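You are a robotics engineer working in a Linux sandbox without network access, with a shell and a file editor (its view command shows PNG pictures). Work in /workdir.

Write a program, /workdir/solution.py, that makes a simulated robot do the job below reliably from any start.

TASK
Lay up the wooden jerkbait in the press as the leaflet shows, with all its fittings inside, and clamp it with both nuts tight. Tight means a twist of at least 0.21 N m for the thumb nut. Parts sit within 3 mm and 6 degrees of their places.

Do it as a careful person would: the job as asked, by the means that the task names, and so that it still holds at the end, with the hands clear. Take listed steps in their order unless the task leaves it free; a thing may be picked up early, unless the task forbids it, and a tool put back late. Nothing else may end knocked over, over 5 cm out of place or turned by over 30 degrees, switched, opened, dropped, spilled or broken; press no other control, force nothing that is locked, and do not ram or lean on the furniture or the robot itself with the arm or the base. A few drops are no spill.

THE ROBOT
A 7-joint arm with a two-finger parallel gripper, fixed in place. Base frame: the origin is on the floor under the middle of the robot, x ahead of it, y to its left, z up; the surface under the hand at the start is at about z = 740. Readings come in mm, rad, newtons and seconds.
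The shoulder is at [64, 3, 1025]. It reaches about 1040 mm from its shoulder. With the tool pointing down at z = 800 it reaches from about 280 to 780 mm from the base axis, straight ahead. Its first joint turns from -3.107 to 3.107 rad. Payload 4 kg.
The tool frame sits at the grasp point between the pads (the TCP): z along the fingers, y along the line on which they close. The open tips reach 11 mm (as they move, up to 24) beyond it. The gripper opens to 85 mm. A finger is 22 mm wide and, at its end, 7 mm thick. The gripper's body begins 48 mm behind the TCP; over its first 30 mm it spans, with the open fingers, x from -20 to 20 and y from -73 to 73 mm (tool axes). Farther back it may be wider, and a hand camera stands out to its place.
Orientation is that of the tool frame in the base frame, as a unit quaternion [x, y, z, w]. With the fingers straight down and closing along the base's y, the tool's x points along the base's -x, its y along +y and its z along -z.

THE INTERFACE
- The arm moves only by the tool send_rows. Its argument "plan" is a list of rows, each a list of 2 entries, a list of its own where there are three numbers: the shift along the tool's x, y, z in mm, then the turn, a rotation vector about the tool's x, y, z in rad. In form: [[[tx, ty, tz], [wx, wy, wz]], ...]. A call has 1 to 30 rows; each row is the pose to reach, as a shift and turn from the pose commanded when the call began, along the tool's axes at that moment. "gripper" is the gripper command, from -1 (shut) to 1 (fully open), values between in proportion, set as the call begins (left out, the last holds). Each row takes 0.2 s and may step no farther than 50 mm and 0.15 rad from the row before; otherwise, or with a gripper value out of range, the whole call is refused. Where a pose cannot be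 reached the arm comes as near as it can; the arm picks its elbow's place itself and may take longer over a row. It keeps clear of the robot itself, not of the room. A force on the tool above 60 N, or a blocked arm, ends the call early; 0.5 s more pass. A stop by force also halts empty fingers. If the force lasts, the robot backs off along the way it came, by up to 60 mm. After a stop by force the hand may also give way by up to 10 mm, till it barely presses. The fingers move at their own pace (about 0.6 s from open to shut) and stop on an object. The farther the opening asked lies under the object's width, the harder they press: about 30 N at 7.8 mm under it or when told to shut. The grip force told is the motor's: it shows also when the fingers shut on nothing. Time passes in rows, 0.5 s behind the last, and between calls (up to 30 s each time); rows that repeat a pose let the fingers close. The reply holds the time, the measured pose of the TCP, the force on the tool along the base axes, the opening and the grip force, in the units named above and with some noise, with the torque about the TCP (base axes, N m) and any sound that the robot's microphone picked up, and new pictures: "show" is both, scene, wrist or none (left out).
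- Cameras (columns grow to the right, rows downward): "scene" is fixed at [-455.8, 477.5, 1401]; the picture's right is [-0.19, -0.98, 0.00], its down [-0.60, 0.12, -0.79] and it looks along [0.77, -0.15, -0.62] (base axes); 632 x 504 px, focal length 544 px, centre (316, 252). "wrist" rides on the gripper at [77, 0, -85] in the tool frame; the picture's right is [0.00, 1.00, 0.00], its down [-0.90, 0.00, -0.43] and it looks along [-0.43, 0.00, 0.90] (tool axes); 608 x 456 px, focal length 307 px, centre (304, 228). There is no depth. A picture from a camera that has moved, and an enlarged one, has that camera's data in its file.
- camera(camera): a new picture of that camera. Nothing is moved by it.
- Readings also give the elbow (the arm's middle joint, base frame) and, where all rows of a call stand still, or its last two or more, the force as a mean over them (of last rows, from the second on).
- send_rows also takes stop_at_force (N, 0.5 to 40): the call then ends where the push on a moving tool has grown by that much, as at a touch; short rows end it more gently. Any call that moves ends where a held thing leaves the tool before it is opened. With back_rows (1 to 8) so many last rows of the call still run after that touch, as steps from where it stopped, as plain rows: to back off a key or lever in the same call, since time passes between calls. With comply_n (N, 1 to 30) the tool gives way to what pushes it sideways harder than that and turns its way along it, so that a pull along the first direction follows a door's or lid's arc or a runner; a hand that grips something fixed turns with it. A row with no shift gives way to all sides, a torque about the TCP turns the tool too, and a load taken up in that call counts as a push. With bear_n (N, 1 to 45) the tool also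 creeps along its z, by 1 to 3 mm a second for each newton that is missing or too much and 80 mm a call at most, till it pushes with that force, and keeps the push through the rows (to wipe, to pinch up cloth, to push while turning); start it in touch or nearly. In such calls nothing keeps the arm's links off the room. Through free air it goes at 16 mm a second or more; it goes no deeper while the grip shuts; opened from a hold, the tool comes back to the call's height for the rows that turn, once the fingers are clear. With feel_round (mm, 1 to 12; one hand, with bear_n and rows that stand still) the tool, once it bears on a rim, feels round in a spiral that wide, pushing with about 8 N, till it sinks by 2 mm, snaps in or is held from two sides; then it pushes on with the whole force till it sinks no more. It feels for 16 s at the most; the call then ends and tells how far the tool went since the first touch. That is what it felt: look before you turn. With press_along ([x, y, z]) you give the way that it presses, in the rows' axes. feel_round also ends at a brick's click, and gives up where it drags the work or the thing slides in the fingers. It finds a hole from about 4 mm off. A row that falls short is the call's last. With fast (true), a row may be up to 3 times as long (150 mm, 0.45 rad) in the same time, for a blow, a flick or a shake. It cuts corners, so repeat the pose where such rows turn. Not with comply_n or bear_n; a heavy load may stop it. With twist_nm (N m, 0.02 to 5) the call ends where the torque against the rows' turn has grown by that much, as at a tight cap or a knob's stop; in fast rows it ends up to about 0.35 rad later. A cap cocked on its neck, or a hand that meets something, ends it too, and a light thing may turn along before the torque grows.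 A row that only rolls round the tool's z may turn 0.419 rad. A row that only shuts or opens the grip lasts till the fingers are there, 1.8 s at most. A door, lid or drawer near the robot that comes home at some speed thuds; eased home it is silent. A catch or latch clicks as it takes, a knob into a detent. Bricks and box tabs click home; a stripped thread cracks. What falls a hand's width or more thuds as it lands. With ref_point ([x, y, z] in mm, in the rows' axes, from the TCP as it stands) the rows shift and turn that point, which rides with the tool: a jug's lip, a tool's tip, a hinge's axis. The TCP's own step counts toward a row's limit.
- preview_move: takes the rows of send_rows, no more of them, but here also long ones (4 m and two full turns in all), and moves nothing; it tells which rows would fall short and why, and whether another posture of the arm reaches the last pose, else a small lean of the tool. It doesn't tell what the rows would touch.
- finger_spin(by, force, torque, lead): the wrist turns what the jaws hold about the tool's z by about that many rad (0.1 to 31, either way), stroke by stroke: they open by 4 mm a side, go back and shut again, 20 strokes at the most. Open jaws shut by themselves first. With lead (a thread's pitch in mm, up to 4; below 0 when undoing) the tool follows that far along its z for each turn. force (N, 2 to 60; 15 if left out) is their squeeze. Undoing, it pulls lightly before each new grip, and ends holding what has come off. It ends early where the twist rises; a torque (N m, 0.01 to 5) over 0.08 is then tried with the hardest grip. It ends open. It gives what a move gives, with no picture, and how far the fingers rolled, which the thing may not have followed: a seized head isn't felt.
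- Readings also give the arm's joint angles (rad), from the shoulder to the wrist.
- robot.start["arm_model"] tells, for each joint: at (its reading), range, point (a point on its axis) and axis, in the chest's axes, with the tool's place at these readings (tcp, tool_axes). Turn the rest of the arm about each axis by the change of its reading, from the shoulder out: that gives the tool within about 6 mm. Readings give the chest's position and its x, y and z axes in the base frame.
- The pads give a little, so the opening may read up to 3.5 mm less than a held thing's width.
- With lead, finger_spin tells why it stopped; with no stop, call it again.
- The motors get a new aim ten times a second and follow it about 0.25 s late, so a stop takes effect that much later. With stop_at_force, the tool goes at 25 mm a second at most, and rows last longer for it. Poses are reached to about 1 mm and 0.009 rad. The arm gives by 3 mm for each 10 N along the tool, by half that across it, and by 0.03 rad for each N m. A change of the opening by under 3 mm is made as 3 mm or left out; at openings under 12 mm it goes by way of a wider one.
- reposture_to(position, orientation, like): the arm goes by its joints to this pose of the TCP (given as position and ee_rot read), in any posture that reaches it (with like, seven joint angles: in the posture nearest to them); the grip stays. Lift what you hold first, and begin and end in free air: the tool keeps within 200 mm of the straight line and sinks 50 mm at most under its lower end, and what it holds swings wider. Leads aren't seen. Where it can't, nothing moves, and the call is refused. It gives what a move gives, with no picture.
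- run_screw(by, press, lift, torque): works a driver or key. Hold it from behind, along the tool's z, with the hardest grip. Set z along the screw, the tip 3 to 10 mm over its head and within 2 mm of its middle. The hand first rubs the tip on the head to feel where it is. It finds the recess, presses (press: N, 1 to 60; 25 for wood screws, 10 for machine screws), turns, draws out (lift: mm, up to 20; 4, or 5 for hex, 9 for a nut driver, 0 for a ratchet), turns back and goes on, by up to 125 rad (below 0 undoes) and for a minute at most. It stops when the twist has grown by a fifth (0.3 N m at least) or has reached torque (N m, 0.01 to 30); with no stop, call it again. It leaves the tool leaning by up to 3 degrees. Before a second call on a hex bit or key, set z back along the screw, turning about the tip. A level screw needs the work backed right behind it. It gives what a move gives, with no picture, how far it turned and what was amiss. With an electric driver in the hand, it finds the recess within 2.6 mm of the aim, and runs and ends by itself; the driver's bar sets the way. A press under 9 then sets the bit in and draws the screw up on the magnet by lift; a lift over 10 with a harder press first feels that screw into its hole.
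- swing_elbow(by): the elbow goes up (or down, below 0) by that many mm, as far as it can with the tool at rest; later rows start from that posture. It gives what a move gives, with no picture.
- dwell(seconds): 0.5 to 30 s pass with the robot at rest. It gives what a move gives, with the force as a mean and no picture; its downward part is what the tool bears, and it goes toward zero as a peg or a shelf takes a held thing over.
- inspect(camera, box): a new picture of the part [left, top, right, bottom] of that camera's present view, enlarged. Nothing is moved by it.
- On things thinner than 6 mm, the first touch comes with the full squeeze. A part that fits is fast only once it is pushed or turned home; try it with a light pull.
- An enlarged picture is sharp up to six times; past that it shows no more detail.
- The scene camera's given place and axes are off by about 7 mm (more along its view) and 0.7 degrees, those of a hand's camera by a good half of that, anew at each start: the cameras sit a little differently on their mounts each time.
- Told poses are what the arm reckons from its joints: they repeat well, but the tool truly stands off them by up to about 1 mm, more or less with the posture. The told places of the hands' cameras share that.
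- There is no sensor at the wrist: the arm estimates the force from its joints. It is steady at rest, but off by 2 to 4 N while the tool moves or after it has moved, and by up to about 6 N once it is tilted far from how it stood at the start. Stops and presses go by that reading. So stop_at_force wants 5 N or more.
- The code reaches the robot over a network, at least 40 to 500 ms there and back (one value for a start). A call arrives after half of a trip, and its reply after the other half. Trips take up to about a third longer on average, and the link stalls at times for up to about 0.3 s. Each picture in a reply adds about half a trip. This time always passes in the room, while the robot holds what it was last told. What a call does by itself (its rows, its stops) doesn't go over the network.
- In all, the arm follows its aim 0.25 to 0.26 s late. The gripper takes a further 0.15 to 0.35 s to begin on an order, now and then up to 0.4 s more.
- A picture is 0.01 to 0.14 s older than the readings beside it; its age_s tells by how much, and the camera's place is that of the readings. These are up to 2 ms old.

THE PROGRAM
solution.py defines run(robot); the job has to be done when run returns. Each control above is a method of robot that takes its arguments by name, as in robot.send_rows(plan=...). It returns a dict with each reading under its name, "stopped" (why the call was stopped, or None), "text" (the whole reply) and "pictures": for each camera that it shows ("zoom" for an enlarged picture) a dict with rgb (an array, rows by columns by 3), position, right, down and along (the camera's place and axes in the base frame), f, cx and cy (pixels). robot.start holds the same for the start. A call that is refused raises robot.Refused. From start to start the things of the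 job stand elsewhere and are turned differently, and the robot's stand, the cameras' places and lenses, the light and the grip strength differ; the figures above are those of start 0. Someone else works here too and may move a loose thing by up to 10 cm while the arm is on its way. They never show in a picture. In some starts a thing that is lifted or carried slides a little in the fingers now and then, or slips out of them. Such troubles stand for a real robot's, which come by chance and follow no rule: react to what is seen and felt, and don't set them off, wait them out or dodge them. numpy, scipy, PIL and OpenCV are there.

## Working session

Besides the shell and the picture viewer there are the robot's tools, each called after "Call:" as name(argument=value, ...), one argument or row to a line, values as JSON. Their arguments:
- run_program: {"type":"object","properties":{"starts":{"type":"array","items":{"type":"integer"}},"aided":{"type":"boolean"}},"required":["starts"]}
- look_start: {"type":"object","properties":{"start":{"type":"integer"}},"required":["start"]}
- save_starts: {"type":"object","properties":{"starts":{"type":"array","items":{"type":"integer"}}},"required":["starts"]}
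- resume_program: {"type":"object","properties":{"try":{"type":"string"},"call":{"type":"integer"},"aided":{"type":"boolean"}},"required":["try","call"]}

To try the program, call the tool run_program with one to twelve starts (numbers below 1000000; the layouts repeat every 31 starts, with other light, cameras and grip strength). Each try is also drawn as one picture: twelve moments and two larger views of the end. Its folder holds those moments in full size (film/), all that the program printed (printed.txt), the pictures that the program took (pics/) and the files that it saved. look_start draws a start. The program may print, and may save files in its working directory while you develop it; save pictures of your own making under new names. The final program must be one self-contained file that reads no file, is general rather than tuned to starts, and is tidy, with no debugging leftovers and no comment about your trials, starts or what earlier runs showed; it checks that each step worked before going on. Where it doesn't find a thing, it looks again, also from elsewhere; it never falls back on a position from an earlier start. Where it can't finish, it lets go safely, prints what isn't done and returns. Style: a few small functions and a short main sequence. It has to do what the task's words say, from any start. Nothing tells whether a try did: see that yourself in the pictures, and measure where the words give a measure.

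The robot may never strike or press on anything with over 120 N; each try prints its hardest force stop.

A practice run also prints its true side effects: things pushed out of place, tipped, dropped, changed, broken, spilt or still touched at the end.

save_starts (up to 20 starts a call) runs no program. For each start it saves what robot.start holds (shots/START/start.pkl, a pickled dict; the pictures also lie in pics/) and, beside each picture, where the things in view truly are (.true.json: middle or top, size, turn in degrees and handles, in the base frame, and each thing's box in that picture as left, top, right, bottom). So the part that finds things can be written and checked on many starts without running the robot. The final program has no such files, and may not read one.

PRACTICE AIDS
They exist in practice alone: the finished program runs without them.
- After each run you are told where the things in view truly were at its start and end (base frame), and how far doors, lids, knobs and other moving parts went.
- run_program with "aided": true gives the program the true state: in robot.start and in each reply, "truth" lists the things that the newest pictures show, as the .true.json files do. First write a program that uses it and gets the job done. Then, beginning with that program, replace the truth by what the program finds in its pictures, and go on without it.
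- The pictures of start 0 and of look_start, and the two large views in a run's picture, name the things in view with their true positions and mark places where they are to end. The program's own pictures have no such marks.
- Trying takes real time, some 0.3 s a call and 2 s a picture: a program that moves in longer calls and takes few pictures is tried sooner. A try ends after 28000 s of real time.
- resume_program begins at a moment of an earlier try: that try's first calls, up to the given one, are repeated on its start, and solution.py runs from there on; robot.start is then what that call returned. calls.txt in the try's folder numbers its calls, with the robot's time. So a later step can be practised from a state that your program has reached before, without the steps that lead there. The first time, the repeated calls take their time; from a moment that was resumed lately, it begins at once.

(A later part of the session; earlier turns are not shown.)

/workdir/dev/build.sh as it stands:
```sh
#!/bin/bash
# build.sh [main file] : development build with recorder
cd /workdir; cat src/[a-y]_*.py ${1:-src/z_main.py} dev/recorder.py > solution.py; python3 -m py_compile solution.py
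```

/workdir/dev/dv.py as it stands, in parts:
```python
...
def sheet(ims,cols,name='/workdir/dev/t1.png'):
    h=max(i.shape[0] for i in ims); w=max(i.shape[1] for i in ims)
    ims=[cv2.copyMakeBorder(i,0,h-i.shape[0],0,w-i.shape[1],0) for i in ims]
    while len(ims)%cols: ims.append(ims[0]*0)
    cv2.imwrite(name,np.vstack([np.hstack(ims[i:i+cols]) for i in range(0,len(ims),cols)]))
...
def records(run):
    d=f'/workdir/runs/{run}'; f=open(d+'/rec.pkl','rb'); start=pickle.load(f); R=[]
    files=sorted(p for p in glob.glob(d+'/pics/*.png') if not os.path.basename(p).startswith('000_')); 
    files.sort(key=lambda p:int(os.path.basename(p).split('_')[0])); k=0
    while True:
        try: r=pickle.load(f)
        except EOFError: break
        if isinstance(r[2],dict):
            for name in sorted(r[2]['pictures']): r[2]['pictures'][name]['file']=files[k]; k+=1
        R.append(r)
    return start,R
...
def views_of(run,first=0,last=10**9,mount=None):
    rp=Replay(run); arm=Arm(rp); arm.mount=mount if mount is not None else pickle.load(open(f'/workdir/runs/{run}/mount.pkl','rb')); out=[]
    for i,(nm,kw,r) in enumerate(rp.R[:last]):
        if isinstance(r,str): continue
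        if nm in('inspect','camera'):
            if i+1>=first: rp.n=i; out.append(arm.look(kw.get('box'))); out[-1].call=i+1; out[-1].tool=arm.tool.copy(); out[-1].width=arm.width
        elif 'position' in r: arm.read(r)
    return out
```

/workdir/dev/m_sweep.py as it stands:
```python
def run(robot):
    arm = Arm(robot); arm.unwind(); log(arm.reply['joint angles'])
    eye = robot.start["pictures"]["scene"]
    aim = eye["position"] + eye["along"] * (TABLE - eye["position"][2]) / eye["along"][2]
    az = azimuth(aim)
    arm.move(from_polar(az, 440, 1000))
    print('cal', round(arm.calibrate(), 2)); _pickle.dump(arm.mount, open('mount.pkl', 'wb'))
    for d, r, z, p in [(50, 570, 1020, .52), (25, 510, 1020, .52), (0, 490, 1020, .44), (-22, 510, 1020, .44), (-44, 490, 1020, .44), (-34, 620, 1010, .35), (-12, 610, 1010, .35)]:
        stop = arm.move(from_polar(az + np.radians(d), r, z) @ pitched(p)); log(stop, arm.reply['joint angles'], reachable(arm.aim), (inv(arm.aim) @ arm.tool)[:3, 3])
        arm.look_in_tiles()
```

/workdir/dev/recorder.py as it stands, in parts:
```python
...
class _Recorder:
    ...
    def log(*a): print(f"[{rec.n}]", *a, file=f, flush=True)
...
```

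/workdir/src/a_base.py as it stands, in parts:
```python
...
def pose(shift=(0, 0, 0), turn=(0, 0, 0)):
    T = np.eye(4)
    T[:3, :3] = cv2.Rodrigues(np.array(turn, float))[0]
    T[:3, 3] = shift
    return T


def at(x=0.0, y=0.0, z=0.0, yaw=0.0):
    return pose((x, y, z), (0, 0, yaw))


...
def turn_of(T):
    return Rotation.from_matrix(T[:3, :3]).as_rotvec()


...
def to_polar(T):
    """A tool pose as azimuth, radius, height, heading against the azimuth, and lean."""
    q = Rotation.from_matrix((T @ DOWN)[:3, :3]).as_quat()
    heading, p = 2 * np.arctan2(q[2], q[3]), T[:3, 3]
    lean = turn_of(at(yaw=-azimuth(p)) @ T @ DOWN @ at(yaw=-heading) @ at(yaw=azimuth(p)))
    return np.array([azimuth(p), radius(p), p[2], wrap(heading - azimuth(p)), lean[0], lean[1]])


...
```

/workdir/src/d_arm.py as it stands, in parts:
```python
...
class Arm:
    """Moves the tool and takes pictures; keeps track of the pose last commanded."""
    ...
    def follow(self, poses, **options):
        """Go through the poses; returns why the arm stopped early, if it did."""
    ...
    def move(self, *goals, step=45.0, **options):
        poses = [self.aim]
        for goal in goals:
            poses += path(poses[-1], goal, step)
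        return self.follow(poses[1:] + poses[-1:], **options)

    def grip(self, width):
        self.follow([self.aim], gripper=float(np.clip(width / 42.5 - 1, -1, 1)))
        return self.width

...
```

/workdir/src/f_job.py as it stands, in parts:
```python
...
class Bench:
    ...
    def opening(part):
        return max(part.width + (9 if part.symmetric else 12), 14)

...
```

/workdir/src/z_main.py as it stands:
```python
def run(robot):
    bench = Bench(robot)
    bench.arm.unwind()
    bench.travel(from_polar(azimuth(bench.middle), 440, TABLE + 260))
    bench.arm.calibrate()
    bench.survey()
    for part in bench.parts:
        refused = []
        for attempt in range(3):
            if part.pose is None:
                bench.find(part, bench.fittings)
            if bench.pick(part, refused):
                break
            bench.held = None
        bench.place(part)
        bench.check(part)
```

```bash
cd /workdir && grep -n "lower\|CHECK\|place\|pick" runs/015_start2/log.txt | cut -c1-220; tail -30 runs/015_start2/calls.txt | cut -c1-200
```

```text
16:[51] pick grooved half [  1.55 536.   776.24  -2.45   0.01   0.  ] grasp [-10.     0.    10.87] 0.0
19:[61]   lower None short -0.43 [-0.5, -1.0, 1.0]
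23:[64] place grooved half [  0.93 438.77 783.21  -0.42   0.01   0.  ]
27:[72]   lower None short 0.79 [-0.7, -2.3, 0.8]
30:[78] CHECK grooved half [ 0.11 -0.19  0.07] [ 0.   -0.04 -0.03]
31:[78] pick wire harness [  1.33 650.67 784.    -2.23   0.01   0.  ] grasp [ 2.    0.   21.57] 0.0
34:[87]   lower None short -0.14 [-1.6, -0.8, -0.2]
38:[90] place wire harness [  0.92 450.56 793.9   -0.41  -0.01   0.01]
42:[98]   lower None short 0.16 [-0.7, -1.1, 1.1]
45:[104] CHECK wire harness [ 0.01 -0.17  2.32] [ 4.88 -0.07  0.16]
46:[104] pick medium weight [  0.29 508.14 784.95  -0.03   0.    -0.  ] grasp [-0.    0.   25.54] 0.0
49:[113]   lower None short -0.39 [0.4, -1.0, 1.0]
53:[116] place medium weight [  0.94 400.97 798.05   1.14  -0.01   0.01]
57:[124]   lower None short 2.33 [-1.3, -1.6, 3.2]
60:[130] CHECK medium weight [0.17 0.   2.07] [ 0.01  0.01 -0.  ]
61:[130] pick large weight [ -0.02 516.51 787.67  -0.77   0.02  -0.02] grasp [ 0.    0.   25.55] 0.0
64:[140]   lower None short 0.04 [-0.6, -1.0, 0.3]
68:[143] place large weight [  0.91 431.83 797.85  -1.18   0.    -0.  ]
72:[151]   lower None short 2.37 [-2.8, -1.7, 4.6]
75:[157] CHECK large weight [ 0.12 -0.38  2.04] [0.   0.01 0.03]
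76:[157] pick small weight [  0.23 417.68 784.73   0.03  -0.     0.01] grasp [-0.    0.   25.52] 0.0
79:[166]   lower None short 0.28 [0.4, -0.4, -0.8]
83:[169] place small weight [  0.89 455.26 797.31  -1.95   0.01  -0.01]
87:[177]   lower None short 1.84 [-0.6, -2.1, 4.0]
90:[183] CHECK small weight [0.2  0.48 2.02] [-0.02 -0.01  0.14]
91:[183] pick rattle [  0.17 561.91 784.95  -0.17  -0.01  -0.03] grasp [ 0.    0.   25.54] 0.0
94:[192]   lower None short -0.23 [1.1, -2.4, -1.6]
98:[195] place rattle [  0.96 445.08 797.35  -2.02   0.01  -0.  ]
102:[203]   lower None short 1.86 [-0.8, -1.3, 4.3]
105:[209] CHECK rattle [0.03 0.63 1.84] [-0.01 -0.01  0.  ]
106:[209] pick head dowel [  0.24 577.26 785.27  -0.24  -0.    -0.02] grasp [ 0.    0.   25.49] 0.0
109:[218]   lower None short -0.53 [-0.3, -3.0, -0.7]
113:[221] place head dowel [  1.   404.68 797.    -0.5   -0.01  -0.01]
117:[229]   lower None short 3.39 [-2.3, -2.3, 8.0]
120:[235] CHECK head dowel [-0.34  0.37  2.01] [ 0.    0.   -0.07]
121:[235] pick tail dowel [  0.17 660.75 785.29  -0.17  -0.01  -0.01] grasp [ 0.    0.   25.49] 0.0
124:[244]   lower None short -0.53 [-0.2, -2.0, -1.3]
128:[247] place tail dowel [  0.91 488.34 797.64  -0.4   -0.     0.01]
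132:[255]   lower None short 2.33 [-2.5, -2.7, 3.3]
135:[261] CHECK tail dowel [0.28 0.22 1.88] [-0.   -0.01 -0.08]
136:[261] pick plain half [  1.44 587.05 771.37  -2.34   0.    -0.01] grasp [-5.    0.   22.87] 0.0
139:[270]   lower None short 0.1 [-1.0, -0.1, -0.6]
143:[273] place plain half [  0.93 441.12 796.02  -0.42  -0.01  -0.02]
147:[281]   lower None short 0.25 [1.9, -1.3, 1.4]
150:[287] CHECK plain half [-0.46 -0.08  0.73] [-0.    0.03  0.2 ]
151:[287] pick clamp bar [  0.02 631.16 780.71   0.72  -0.02  -0.02] grasp [62.    0.   26.57] 0.0
154:[296]   lower None short 0.01 [-1.0, -0.8, -0.3]
158:[299] place clamp bar [  0.87 505.42 815.92  -0.36   0.     0.  ]
162:[307]   lower None short 0.55 [-0.5, -1.3, 1.5]
165:[313] CHECK clamp bar [ 1.08  0.41 -0.66] [ 0.01 -0.03 -0.16]
166:[313] pick head nut [  0.18 611.25 778.32   0.09  -0.01  -0.04] grasp [-0.    0.   28.89] 0.0
169:[322]   lower None short -0.18 [-0.1, -0.4, -0.2]
173:[325] place head nut [  1.09 328.53 834.13  -0.05   0.    -0.  ]
177:[333]   lower stopped in row 4: the force on the tool changed by as much as was asked; the commanded pose now lies on the row's line, as far along as the tool got short 7.99 [-1.5, -0.4, 1.3]
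222:[341] CHECK head nut [-0.  0.  0.] [-0.  0. -0.]
223:[341] pick tail nut [  0.31 613.48 778.17  -0.03  -0.01  -0.02] grasp [ 0.    0.   28.89] 0.0
229:    if bench.pick(part, refused):
231:  File "solution.py", line 910, in pick
314 392.9 s send_rows
315 395.5 s send_rows
316 395.5 s inspect
317 397.1 s send_rows
318 397.2 s inspect
319 398.9 s send_rows
320 399.0 s inspect
321 400.1 s send_rows
322 402.3 s send_rows
323 403.4 s send_rows
324 405.2 s send_rows
325 405.3 s inspect
326 409.2 s send_rows
327 409.3 s inspect
328 410.7 s send_rows
329 410.8 s inspect
330 412.5 s send_rows
331 412.5 s inspect
332 413.6 s send_rows
333 415.1 s send_rows
334 477.9 s finger_spin
335 516.8 s finger_spin
336 551.2 s finger_spin
337 552.4 s send_rows
338 553.2 s send_rows
339 553.3 s inspect
340 554.5 s send_rows
341 554.6 s inspect
342 556.0 s send_rows
343 557.4 s send_rows
```

View /workdir/runs/015_start2/film.png

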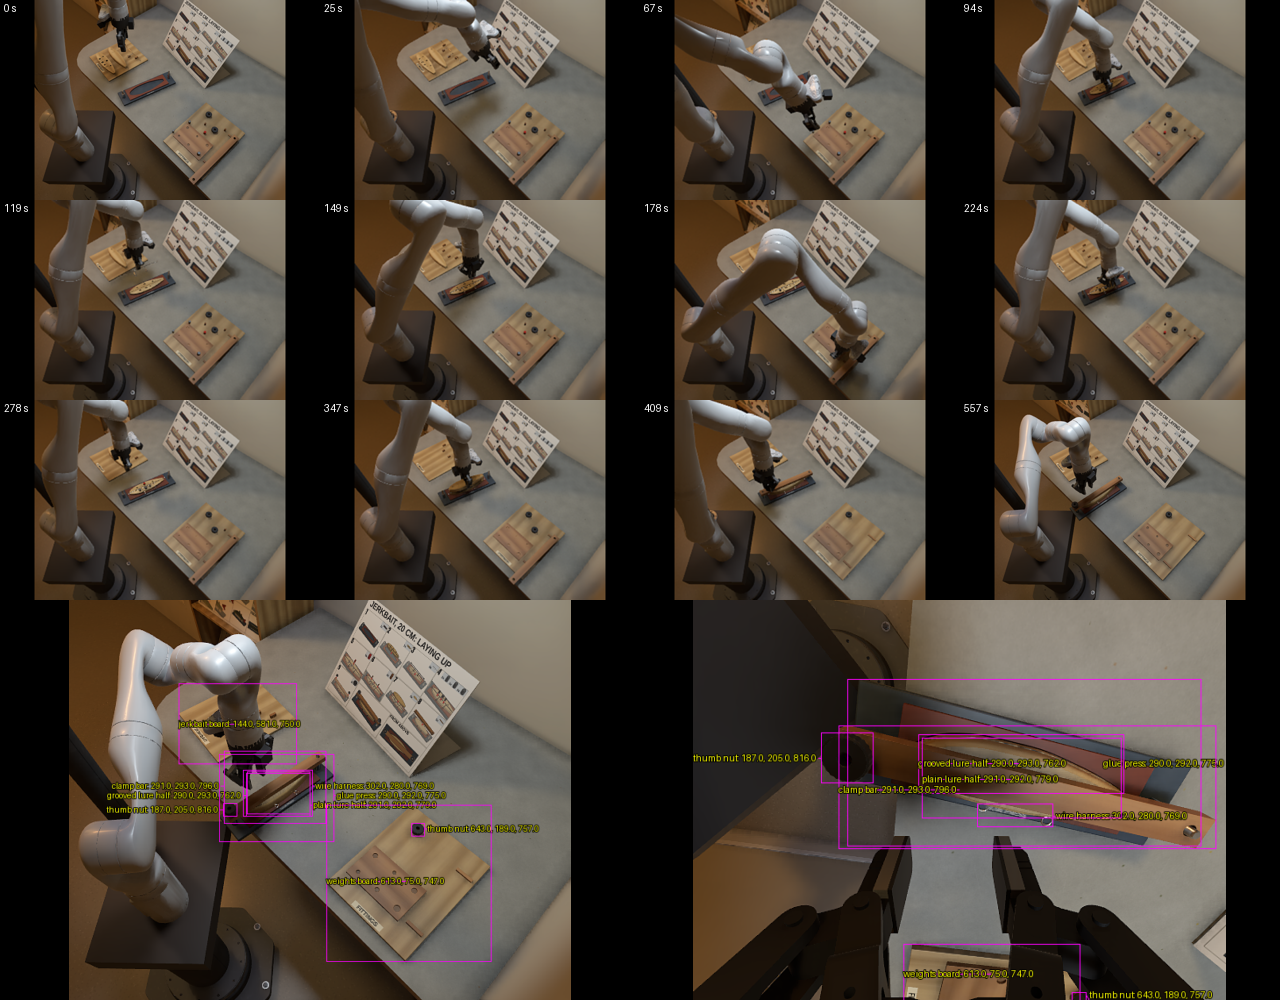

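```bash
cd /workdir/dev && cat > t_a.py <<'E'
from dv import *
for run in ['015_start2','015_start14']:
    s,R=records(run)
    for i,(n,k,r) in enumerate(R):
        if isinstance(r,dict) and (n=='finger_spin' or (i+1<len(R) and R[i+1][0]=='finger_spin')):
            T=pose(r['position'],Rotation.from_quat(r['ee_rot']).as_rotvec())
            print(run,i+1,n,to_polar(T),np.array(r.get('joint angles',r.get('joint_angles'))),r['moment'], r.get('fingers rolled'))
print(R[-1][2].keys(), [r[2].keys() for r in R if r[0]=='finger_spin'][-1])
s,R=records('015_start2')
ims=[]
for c in (81,83,85,90,92,94,96,102,104):
    r=R[c-1][2]
    if isinstance(r,dict) and r['pictures']:
        im=cv2.imread(list(r['pictures'].values())[0]['file']); im=cv2.resize(im,(608,456)); cv2.putText(im,str(c),(5,25),0,1,(0,255,0),2); ims.append(im)
sheet(ims,3)
E
python3 t_a.py; sed -n 31,46p ../runs/015_start2/log.txt | cut -c1-200;  grep -n -A14 "pick wire" ../runs/015_start14/log.txt | cut -c1-200
```

```text
015_start2 333 send_rows [  1.09 328.94 842.2   -0.06   0.01   0.02] [ 0.77  0.43 -0.39  2.15  0.26  0.62 -0.32] [0.1, -0.16, -0.15] None
015_start2 334 finger_spin [  1.09 328.18 840.1    1.94   0.02   0.01] [ 1.93  1.4   1.97  2.2  -1.18  1.79 -2.91] [0.09, 0.35, -0.01] 10.332
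015_start2 335 finger_spin [  1.08 327.84 838.3    1.68   0.03  -0.  ] [ 1.85  1.57  2.13  2.22 -1.21  2.03 -3.07] [-0.1, 0.14, 0.18] 0.017
015_start2 336 finger_spin [  1.09 327.93 837.3    1.75   0.03  -0.01] [ 1.91  1.41  1.97  2.23 -1.2   1.81 -3.06] [-0.27, 0.0, 0.16] 0.0
015_start14 333 send_rows [  0.91 648.15 841.8   -0.05  -0.    -0.01] [ 0.88  0.99 -0.08  0.93  0.07  1.22 -0.08] [-0.2, -0.12, 0.02] None
015_start14 334 finger_spin [  0.91 647.64 839.2   -3.02  -0.01   0.01] [ 1.1   1.02  0.5   0.93 -0.43  1.28 -2.81] [0.0, -0.33, 0.14] 15.533
015_start14 335 finger_spin [  0.91 648.17 836.6   -3.03  -0.01   0.  ] [ 1.1   1.02  0.48  0.93 -0.41  1.27 -2.82] [0.11, -0.11, -0.08] 12.566
015_start14 336 finger_spin [  0.91 648.23 834.9   -0.33  -0.01   0.  ] [ 0.88  1.   -0.09  0.92  0.09  1.22 -0.38] [-0.01, -0.54, 0.1] 9.652
015_start14 361 send_rows [  0.76 388.75 842.     0.09  -0.     0.  ] [ 0.58  0.5  -0.24  1.98  0.18  0.68 -0.08] [0.12, -0.22, 0.15] None
015_start14 362 finger_spin [  0.76 388.68 838.9    2.36   0.01  -0.01] [ 1.5   0.73  1.15  2.03 -0.86  0.96 -3.05] [0.24, -0.02, -0.05] 16.581
015_start14 363 finger_spin [  0.76 389.09 836.7    2.36  -0.     0.  ] [ 1.51  0.74  1.15  2.02 -0.85  0.96 -3.06] [-0.17, -0.09, 0.17] 12.566
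015_start14 364 finger_spin [  0.76 389.02 834.7   -2.21  -0.01  -0.01] [ 1.22  0.55  0.63  2.02 -0.47  0.71 -1.74] [0.11, -0.27, 0.19] 8.308
dict_keys(['stopped', 'text', '2.78 times; it has an f, cx and cy of its own', 'truth', 'pictures']) dict_keys(['stopped', 'text', 'clock', 'position', 'ee_rot', 'force', 'mean force', 'moment', 'grip_width', 'finger_force', 'joint angles', 'elbow', 'chest position', 'chest axes', 'fingers rolled', 'strokes', 'truth', 'pictures'])
[78] pick wire harness [  1.33 650.67 784.    -2.23   0.01   0.  ] grasp [ 2.    0.   21.57] 0.0
[83]   settle wire harness 0.62 shift [-0.18 -0.3   0.58] at [210.91 633.75 763.01] tilt 0.001
[85]   settle wire harness 0.61 shift [-0.02 -0.03  0.06] at [210.9  633.72 763.07] tilt 0.001
[87]   lower None short -0.14 [-1.6, -0.8, -0.2]
[88]   width 1.9 17.9
[89]   lifted None 1.9
[90]   in hand 0.51 width 1.9 moved [-0.44  0.04 -0.14] [12.75  2.63 -1.44]
[90] place wire harness [  0.92 450.56 793.9   -0.41  -0.01   0.01]
[94]   settle grooved half 0.7 shift [-0.09 -0.2  -0.57] at [330.26 357.19 772.05] tilt 0.0
[96]   in hand 0.51 width 1.9 moved [ 0.3  -0.19  0.01] [-14.07  -1.04  -5.29]
[96]   settle grooved half 0.69 shift [-0.07  0.05  0.12] at [330.19 357.24 772.17] tilt 0.0
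[98]   lower None short 0.16 [-0.7, -1.1, 1.1]
[104]   settle grooved half 0.72 shift [-0.06  0.18 -0.04] at [330.13 357.42 772.13] tilt 0.0
[104]   settle wire harness 0.63 shift [0.04 0.04 2.28] at [330.23 357.28 774.45] tilt 0.085
[104] CHECK wire harness [ 0.01 -0.17  2.32] [ 4.88 -0.07  0.16]
[104] pick medium weight [  0.29 508.14 784.95  -0.03   0.    -0.  ] grasp [-0.    0.   25.54] 0.0
31:[78] pick wire harness [  1.22 655.18 784.26   1.18  -0.01  -0.01] grasp [ 2.   -0.   21.57] 0.0
32-[83]   settle wire harness 0.64 shift [0.24 0.28 0.21] at [287.08 615.98 762.9 ] tilt 0.0
33-[85]   settle wire harness 0.65 shift [ 0.16 -0.01 -0.01] at [287.24 615.97 762.89] tilt 0.001
34-[87]   lower None short 0.24 [-1.0, -0.6, 0.0]
35-[88]   width 0.0 22.2
36-[89]   lifted stopped in row 3: the held thing left the tool; the commanded pose is now the measured one 0.0
37-[90]   in hand 0.23 width 0.0 moved [2.72 0.4  0.02] [49.81 13.27  5.6 ]
38-[90] place wire harness [  0.85 513.68 793.84   0.28   0.05   0.02]
39-[94]   settle grooved half 0.81 shift [-0.49  0.09 -0.37] at [399.59 390.13 771.59] tilt 0.001
40-[96]   in hand 0.24 width 0.0 moved [1.96 0.27 0.16] [-35.04 -42.58   0.89]
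41-[96]   settle grooved half 0.82 shift [0.05 0.06 0.06] at [399.63 390.19 771.65] tilt 0.001
42-[98]   lower None short 0.33 [-1.2, -0.9, 1.1]
43-[104]   settle grooved half 0.81 shift [ 0.94 -0.73 -0.32] at [400.58 389.46 771.33] tilt 0.001
44-[104]   settle wire harness 0.28 shift [-0.33 -1.33  0.52] at [399.31 388.86 772.17] tilt 0.0
45-[104] CHECK wire harness [-0.25 -1.19  0.2 ] [ 0.    0.01 -0.27]
```

View /workdir/dev/t1.png

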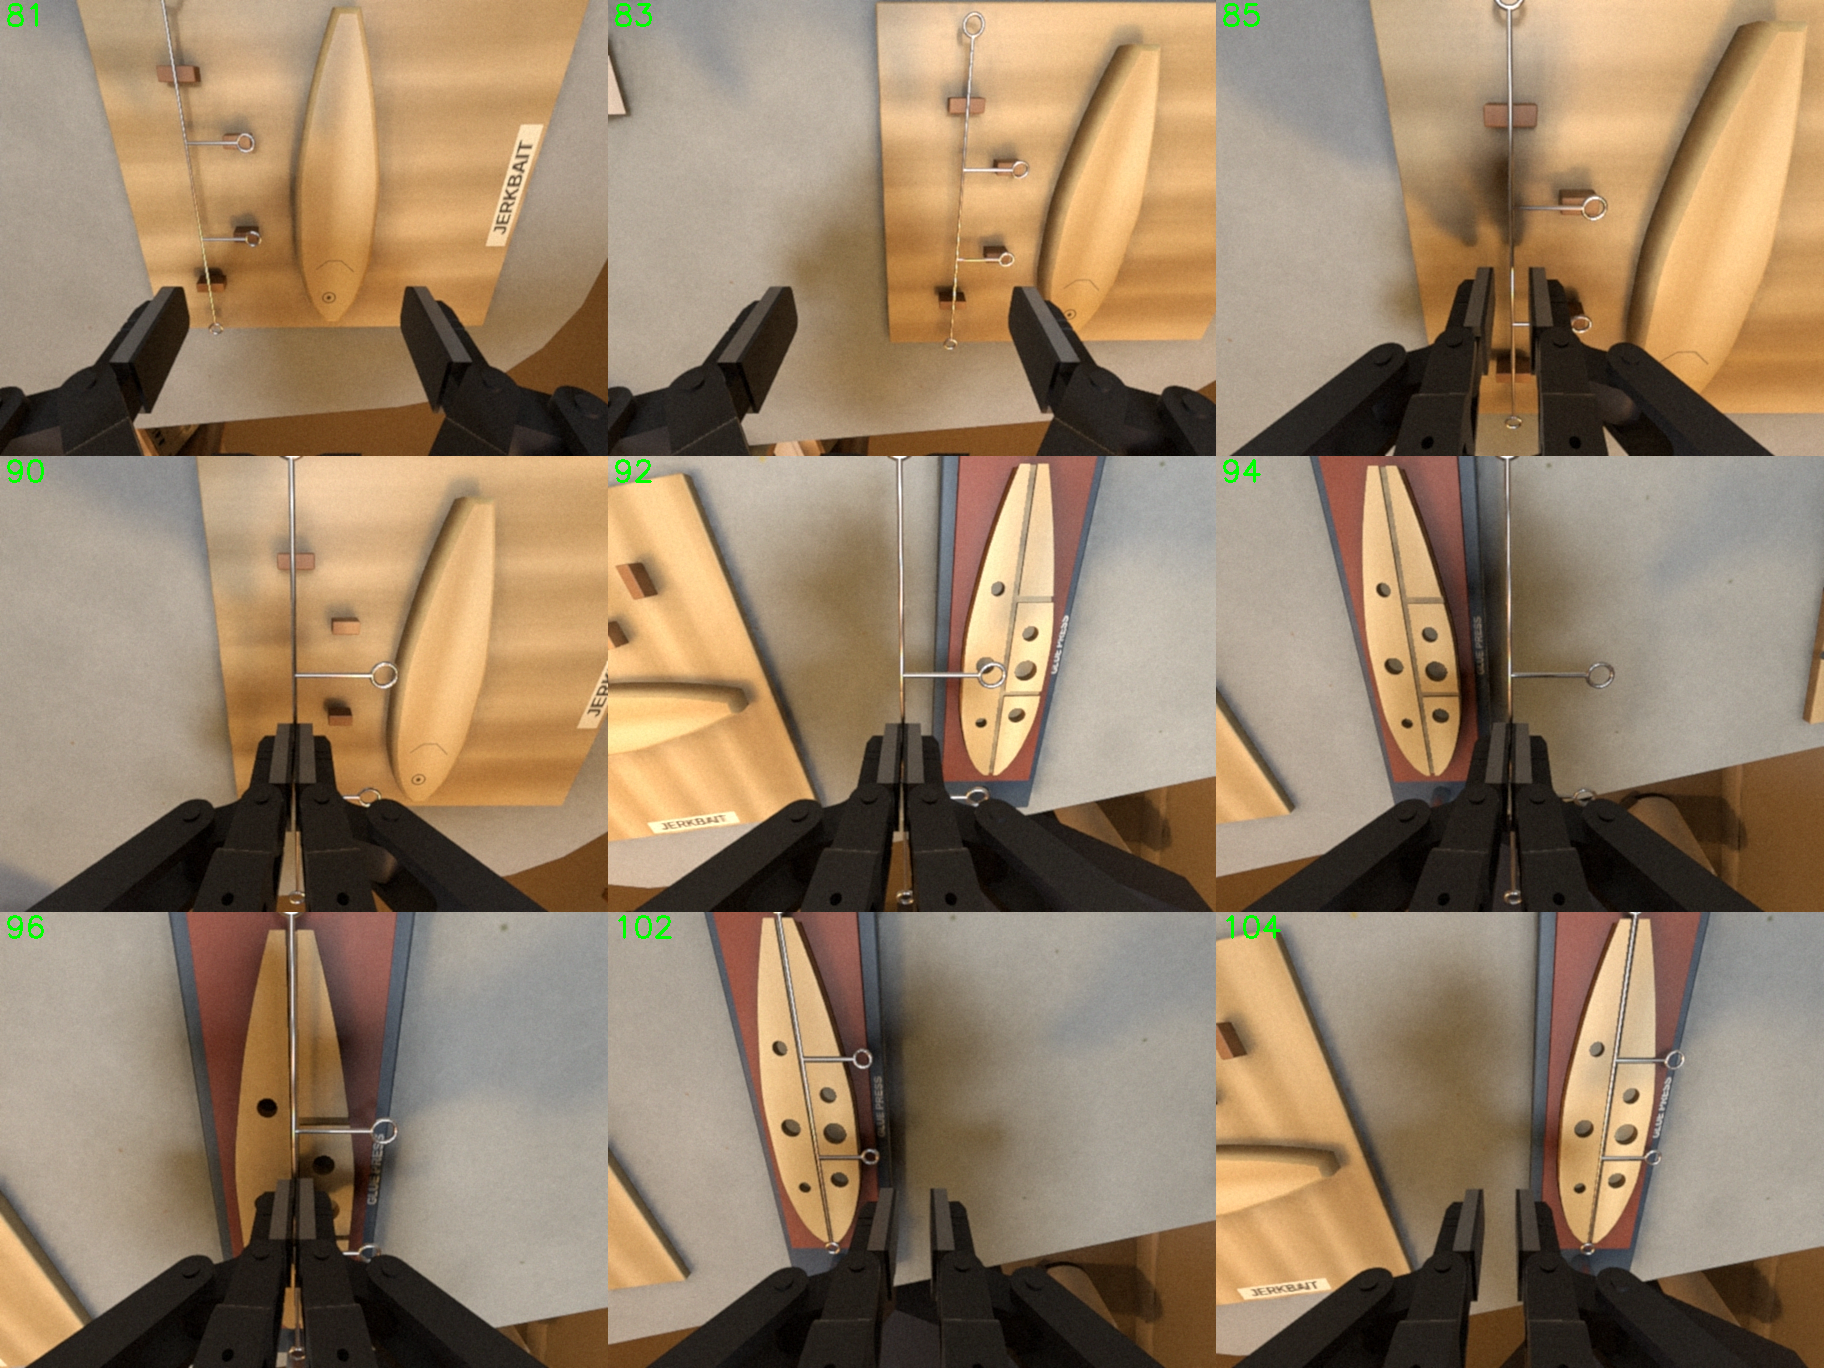

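```bash
cd /workdir/dev && cat > t_a.py <<'E'
from dv import *
for run in ['015_start2','015_start14']:
    s,R=records(run); last=None
    for i,(n,k,r) in enumerate(R):
        if isinstance(r,dict):
            for t in r.get('truth') or []:
                if 'harness' in t['name']:
                    d={a:b for a,b in t.items() if a not in('name','box')}
                    if str(d)!=last: print(run,i+1,d)
                    last=str(d)
s,R=records('015_start2')
ims=[]
for c in (102,104,120,122,128,130):
    r=R[c-1][2]
    if isinstance(r,dict) and r['pictures']:
        im=cv2.imread(list(r['pictures'].values())[0]['file']); im=cv2.resize(im,(608,456)); cv2.putText(im,str(c),(5,25),0,1,(0,255,0),2); ims.append(im)
sheet(ims,3)
E
python3 t_a.py | cut -c1-220
```

```text
015_start2 1 {'centre': [197.0, 623.0, 762.0], 'size': [227.0, 46.0, 2.0], 'yaw': -51.0, 'tilt': 0, 'foot_top_z': [761.0, 763.0]}
015_start2 89 {'centre': [197.0, 623.0, 827.0], 'size': [227.0, 46.0, 2.0], 'yaw': -51.0, 'tilt': 0, 'foot_top_z': [826.0, 828.0]}
015_start2 91 {'centre': [293.0, 392.0, 848.0], 'size': [227.0, 46.0, 2.0], 'yaw': 29.0, 'tilt': 1, 'foot_top_z': [847.0, 850.0]}
015_start2 93 {'centre': [357.0, 279.0, 850.0], 'size': [227.0, 46.0, 2.0], 'yaw': 29.0, 'tilt': 1, 'foot_top_z': [849.0, 852.0]}
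015_start2 95 {'centre': [338.0, 342.0, 782.0], 'size': [227.0, 46.0, 2.0], 'yaw': 29.0, 'tilt': 1, 'foot_top_z': [780.0, 783.0]}
015_start2 97 {'centre': [338.0, 342.0, 777.0], 'size': [227.0, 46.0, 2.0], 'yaw': 29.0, 'tilt': 0, 'foot_top_z': [775.0, 778.0]}
015_start2 98 {'centre': [338.0, 342.0, 774.0], 'size': [227.0, 46.0, 2.0], 'yaw': 29.0, 'tilt': 0, 'foot_top_z': [772.0, 776.0]}
015_start2 99 {'centre': [338.0, 342.0, 770.0], 'size': [227.0, 46.0, 2.0], 'yaw': 29.0, 'tilt': 0, 'foot_top_z': [769.0, 771.0]}
015_start2 178 {'centre': [337.0, 341.0, 770.0], 'size': [227.0, 46.0, 2.0], 'yaw': 29.0, 'tilt': 0, 'foot_top_z': [769.0, 771.0]}
015_start2 203 {'centre': [338.0, 341.0, 770.0], 'size': [227.0, 46.0, 2.0], 'yaw': 29.0, 'tilt': 0, 'foot_top_z': [769.0, 771.0]}
015_start2 229 {'centre': [337.0, 341.0, 770.0], 'size': [227.0, 46.0, 2.0], 'yaw': 29.0, 'tilt': 0, 'foot_top_z': [769.0, 771.0]}
015_start2 255 {'centre': [338.0, 341.0, 770.0], 'size': [227.0, 46.0, 2.0], 'yaw': 29.0, 'tilt': 0, 'foot_top_z': [769.0, 771.0]}
015_start2 337 {'centre': [323.0, 332.0, 808.0], 'size': [227.0, 46.0, 2.0], 'yaw': 30.0, 'tilt': 15, 'foot_top_z': [776.0, 839.0]}
015_start2 338 {'centre': [338.0, 348.0, 808.0], 'size': [227.0, 46.0, 2.0], 'yaw': 28.0, 'tilt': 16, 'foot_top_z': [776.0, 840.0]}
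015_start2 340 {'centre': [312.0, 288.0, 805.0], 'size': [227.0, 46.0, 2.0], 'yaw': 40.0, 'tilt': 15, 'foot_top_z': [775.0, 834.0]}
015_start2 342 {'centre': [302.0, 280.0, 769.0], 'size': [227.0, 46.0, 2.0], 'yaw': 40.0, 'tilt': 1, 'foot_top_z': [767.0, 771.0]}
015_start14 1 {'centre': [275.0, 603.0, 762.0], 'size': [227.0, 46.0, 2.0], 'yaw': -43.0, 'tilt': 0, 'foot_top_z': [761.0, 763.0]}
015_start14 88 {'centre': [276.0, 604.0, 762.0], 'size': [227.0, 46.0, 2.0], 'yaw': -43.0, 'tilt': 0, 'foot_top_z': [761.0, 763.0]}
```

View /workdir/dev/t1.png

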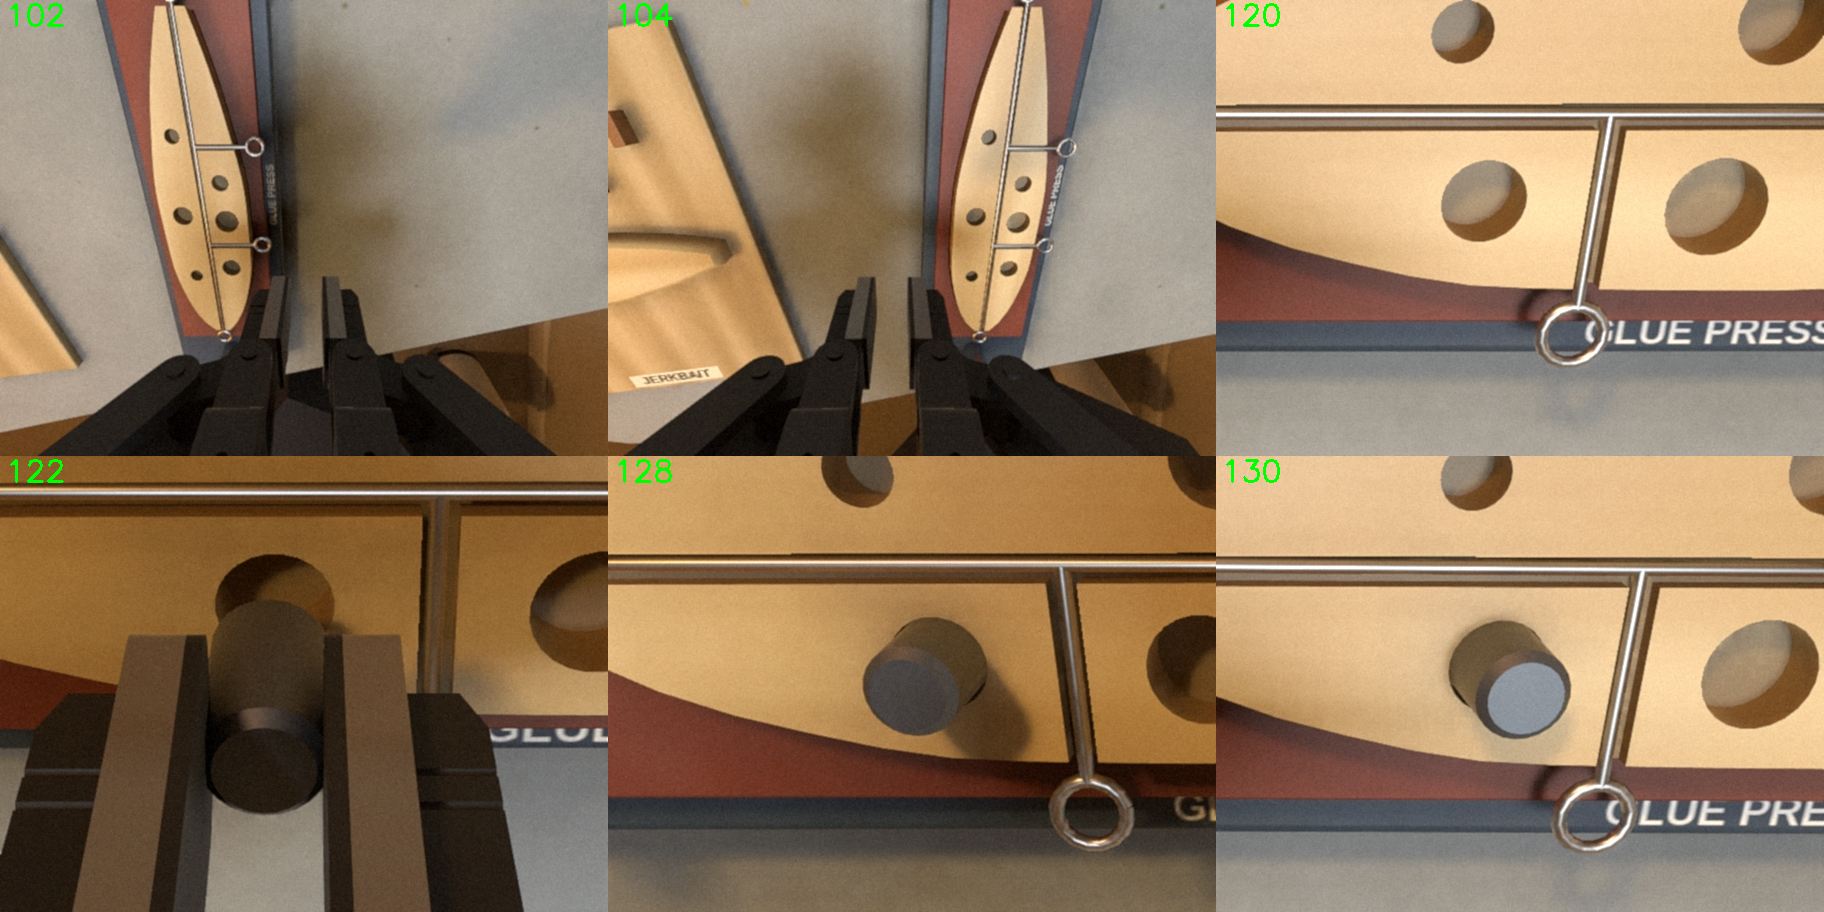

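```bash
cd /workdir
cat > dev/x_nut.py <<'E'

def run(robot):
    robot.start.setdefault("pictures", {})
    robot.start["pictures"] = {"wrist": None}
    arm = Arm(robot)
    def note(tag):
        r = arm.reply
        log(tag, to_polar(arm.tool), "F", r["force"], "M", r["moment"], "w", r["grip_width"], r["finger_force"], "q", np.array(r["joint angles"]), "t", r["clock"], r["stopped"], r.get("sound"))
    note("start")
    base = arm.aim.copy()
    h0 = to_polar(base)[3]
    total, angle, tight = 0.0, 0.0, 0
    def P(a, tot): return at(z=-0.7 - tot * 1.25 / 2 / np.pi) @ base @ at(yaw=a)
    lo, hi = h0 - 1.2, h0 + 1.2
    for stroke in range(24):
        n = int(np.ceil((hi - angle) / 0.4))
        a0 = angle
        stop = arm.follow([P(a, total) for a in np.linspace(angle, hi, n + 1)[1:]], twist_nm=0.4)
        angle = turn_of(inv(base) @ arm.tool)[2]
        total += angle - a0
        note(f"turn {total:.2f}")
        if stop:
            print(arm.reply["text"][-300:])
            arm.follow([arm.aim] * 3); note("still")
        arm.grip(40); note("open") if stop else None
        if stop:
            tight += 1
            if tight == 3: break
        arm.follow([P(a, total) for a in np.linspace(angle, lo, 8)[1:]] + [P(lo, total)])
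        angle = lo
        note("back") if stop else None
        arm.grip(0); note("shut")
    arm.move(arm.aim @ at(z=-60))
E
dev/build.sh dev/x_nut.py
```

```text
(no output)
```

Call:
resume_program(
  try="015_start2",
  call=333,
  aided=true,
)

```text
start 2: the program ran to its end; ended at 569 s after 86 calls; force stops 0; side effects: none; picture: runs/016_start2/film.png
truly, at the start (base frame, mm): glue press middle [330.0, 357.0, 777.0], turned 29.0 degrees; grooved lure half middle [78.0, 528.0, 757.0], turned -51.0 degrees; wire harness middle [197.0, 623.0, 762.0], turned -51.0 degrees; large lead weight middle [576.0, -9.0, 761.0], turned -46.0 degrees; medium lead weight middle [546.0, 146.0, 759.0], turned 118.0 degrees; small lead weight middle [465.0, 96.0, 759.0], turned -106.0 degrees; red rattle middle [614.0, 93.0, 759.0], turned 132.0 degrees; beech dowel middle [620.0, 138.0, 759.0], turned 127.0 degrees; beech dowel middle [711.0, 109.0, 759.0], turned -42.0 degrees; plain lure half middle [141.0, 578.0, 757.0], turned -51.0 degrees; clamp bar middle [644.0, -30.0, 763.0], turned 42.0 degrees; thumb nut middle [662.0, 107.0, 757.0], turned -132.0 degrees; thumb nut middle [643.0, 189.0, 757.0], turned -107.0 degrees; jerkbait board middle [144.0, 581.0, 750.0], turned -51.0 degrees; jerkbait leaflet middle [606.0, 588.0, 873.0], turned -56.0 degrees
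truly, at the end (base frame, mm): glue press middle [329.0, 356.0, 777.0], turned 29.0 degrees; grooved lure half middle [329.0, 356.0, 763.0], turned 29.0 degrees; wire harness middle [337.0, 341.0, 770.0], turned 29.0 degrees; plain lure half middle [328.0, 356.0, 780.0], turned 29.0 degrees; clamp bar middle [330.0, 357.0, 797.0], turned 29.0 degrees; thumb nut middle [211.0, 290.0, 813.0], turned -122.0 degrees; thumb nut middle [643.0, 189.0, 757.0], turned -107.0 degrees; jerkbait board middle [144.0, 581.0, 750.0], turned -51.0 degrees
0.592]
elbow: [216.9, 113.2, 1399.1]
joints allow a turn about the tool's z of: [5.411, -3.316]
chest position: [-0.3, 0.1, 1024.8]
chest axes: [[1.0, 0.0, 0.0001], [0.0, 1.0, 0.0], [-0.0001, 0.0, 1.0]]
stopped in row 2: the torque grew by the amount asked; the commanded pose is now the measured one
elbow: [212.1, 114.0, 1399.9]
joints allow a turn about the tool's z of: [5.411, -3.316]
chest position: [-0.3, 0.2, 1024.8]
chest axes: [[1.0, 0.0001, 0.0001], [-0.0001, 1.0, 0.0], [-0.0001, 0.0, 1.0]]
stopped in row 2: the torque grew by the amount asked; the commanded pose is now the measured one
0.733]
elbow: [199.0, 121.2, 1403.0]
joints allow a turn about the tool's z of: [5.411, -3.316]
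chest position: [-0.2, 0.2, 1024.8]
chest axes: [[1.0, 0.0, 0.0], [0.0, 1.0, -0.0001], [0.0, 0.0001, 1.0]]
stopped in row 2: the torque grew by the amount asked; the commanded pose is now the measured one
calls 86 cpu 1
```

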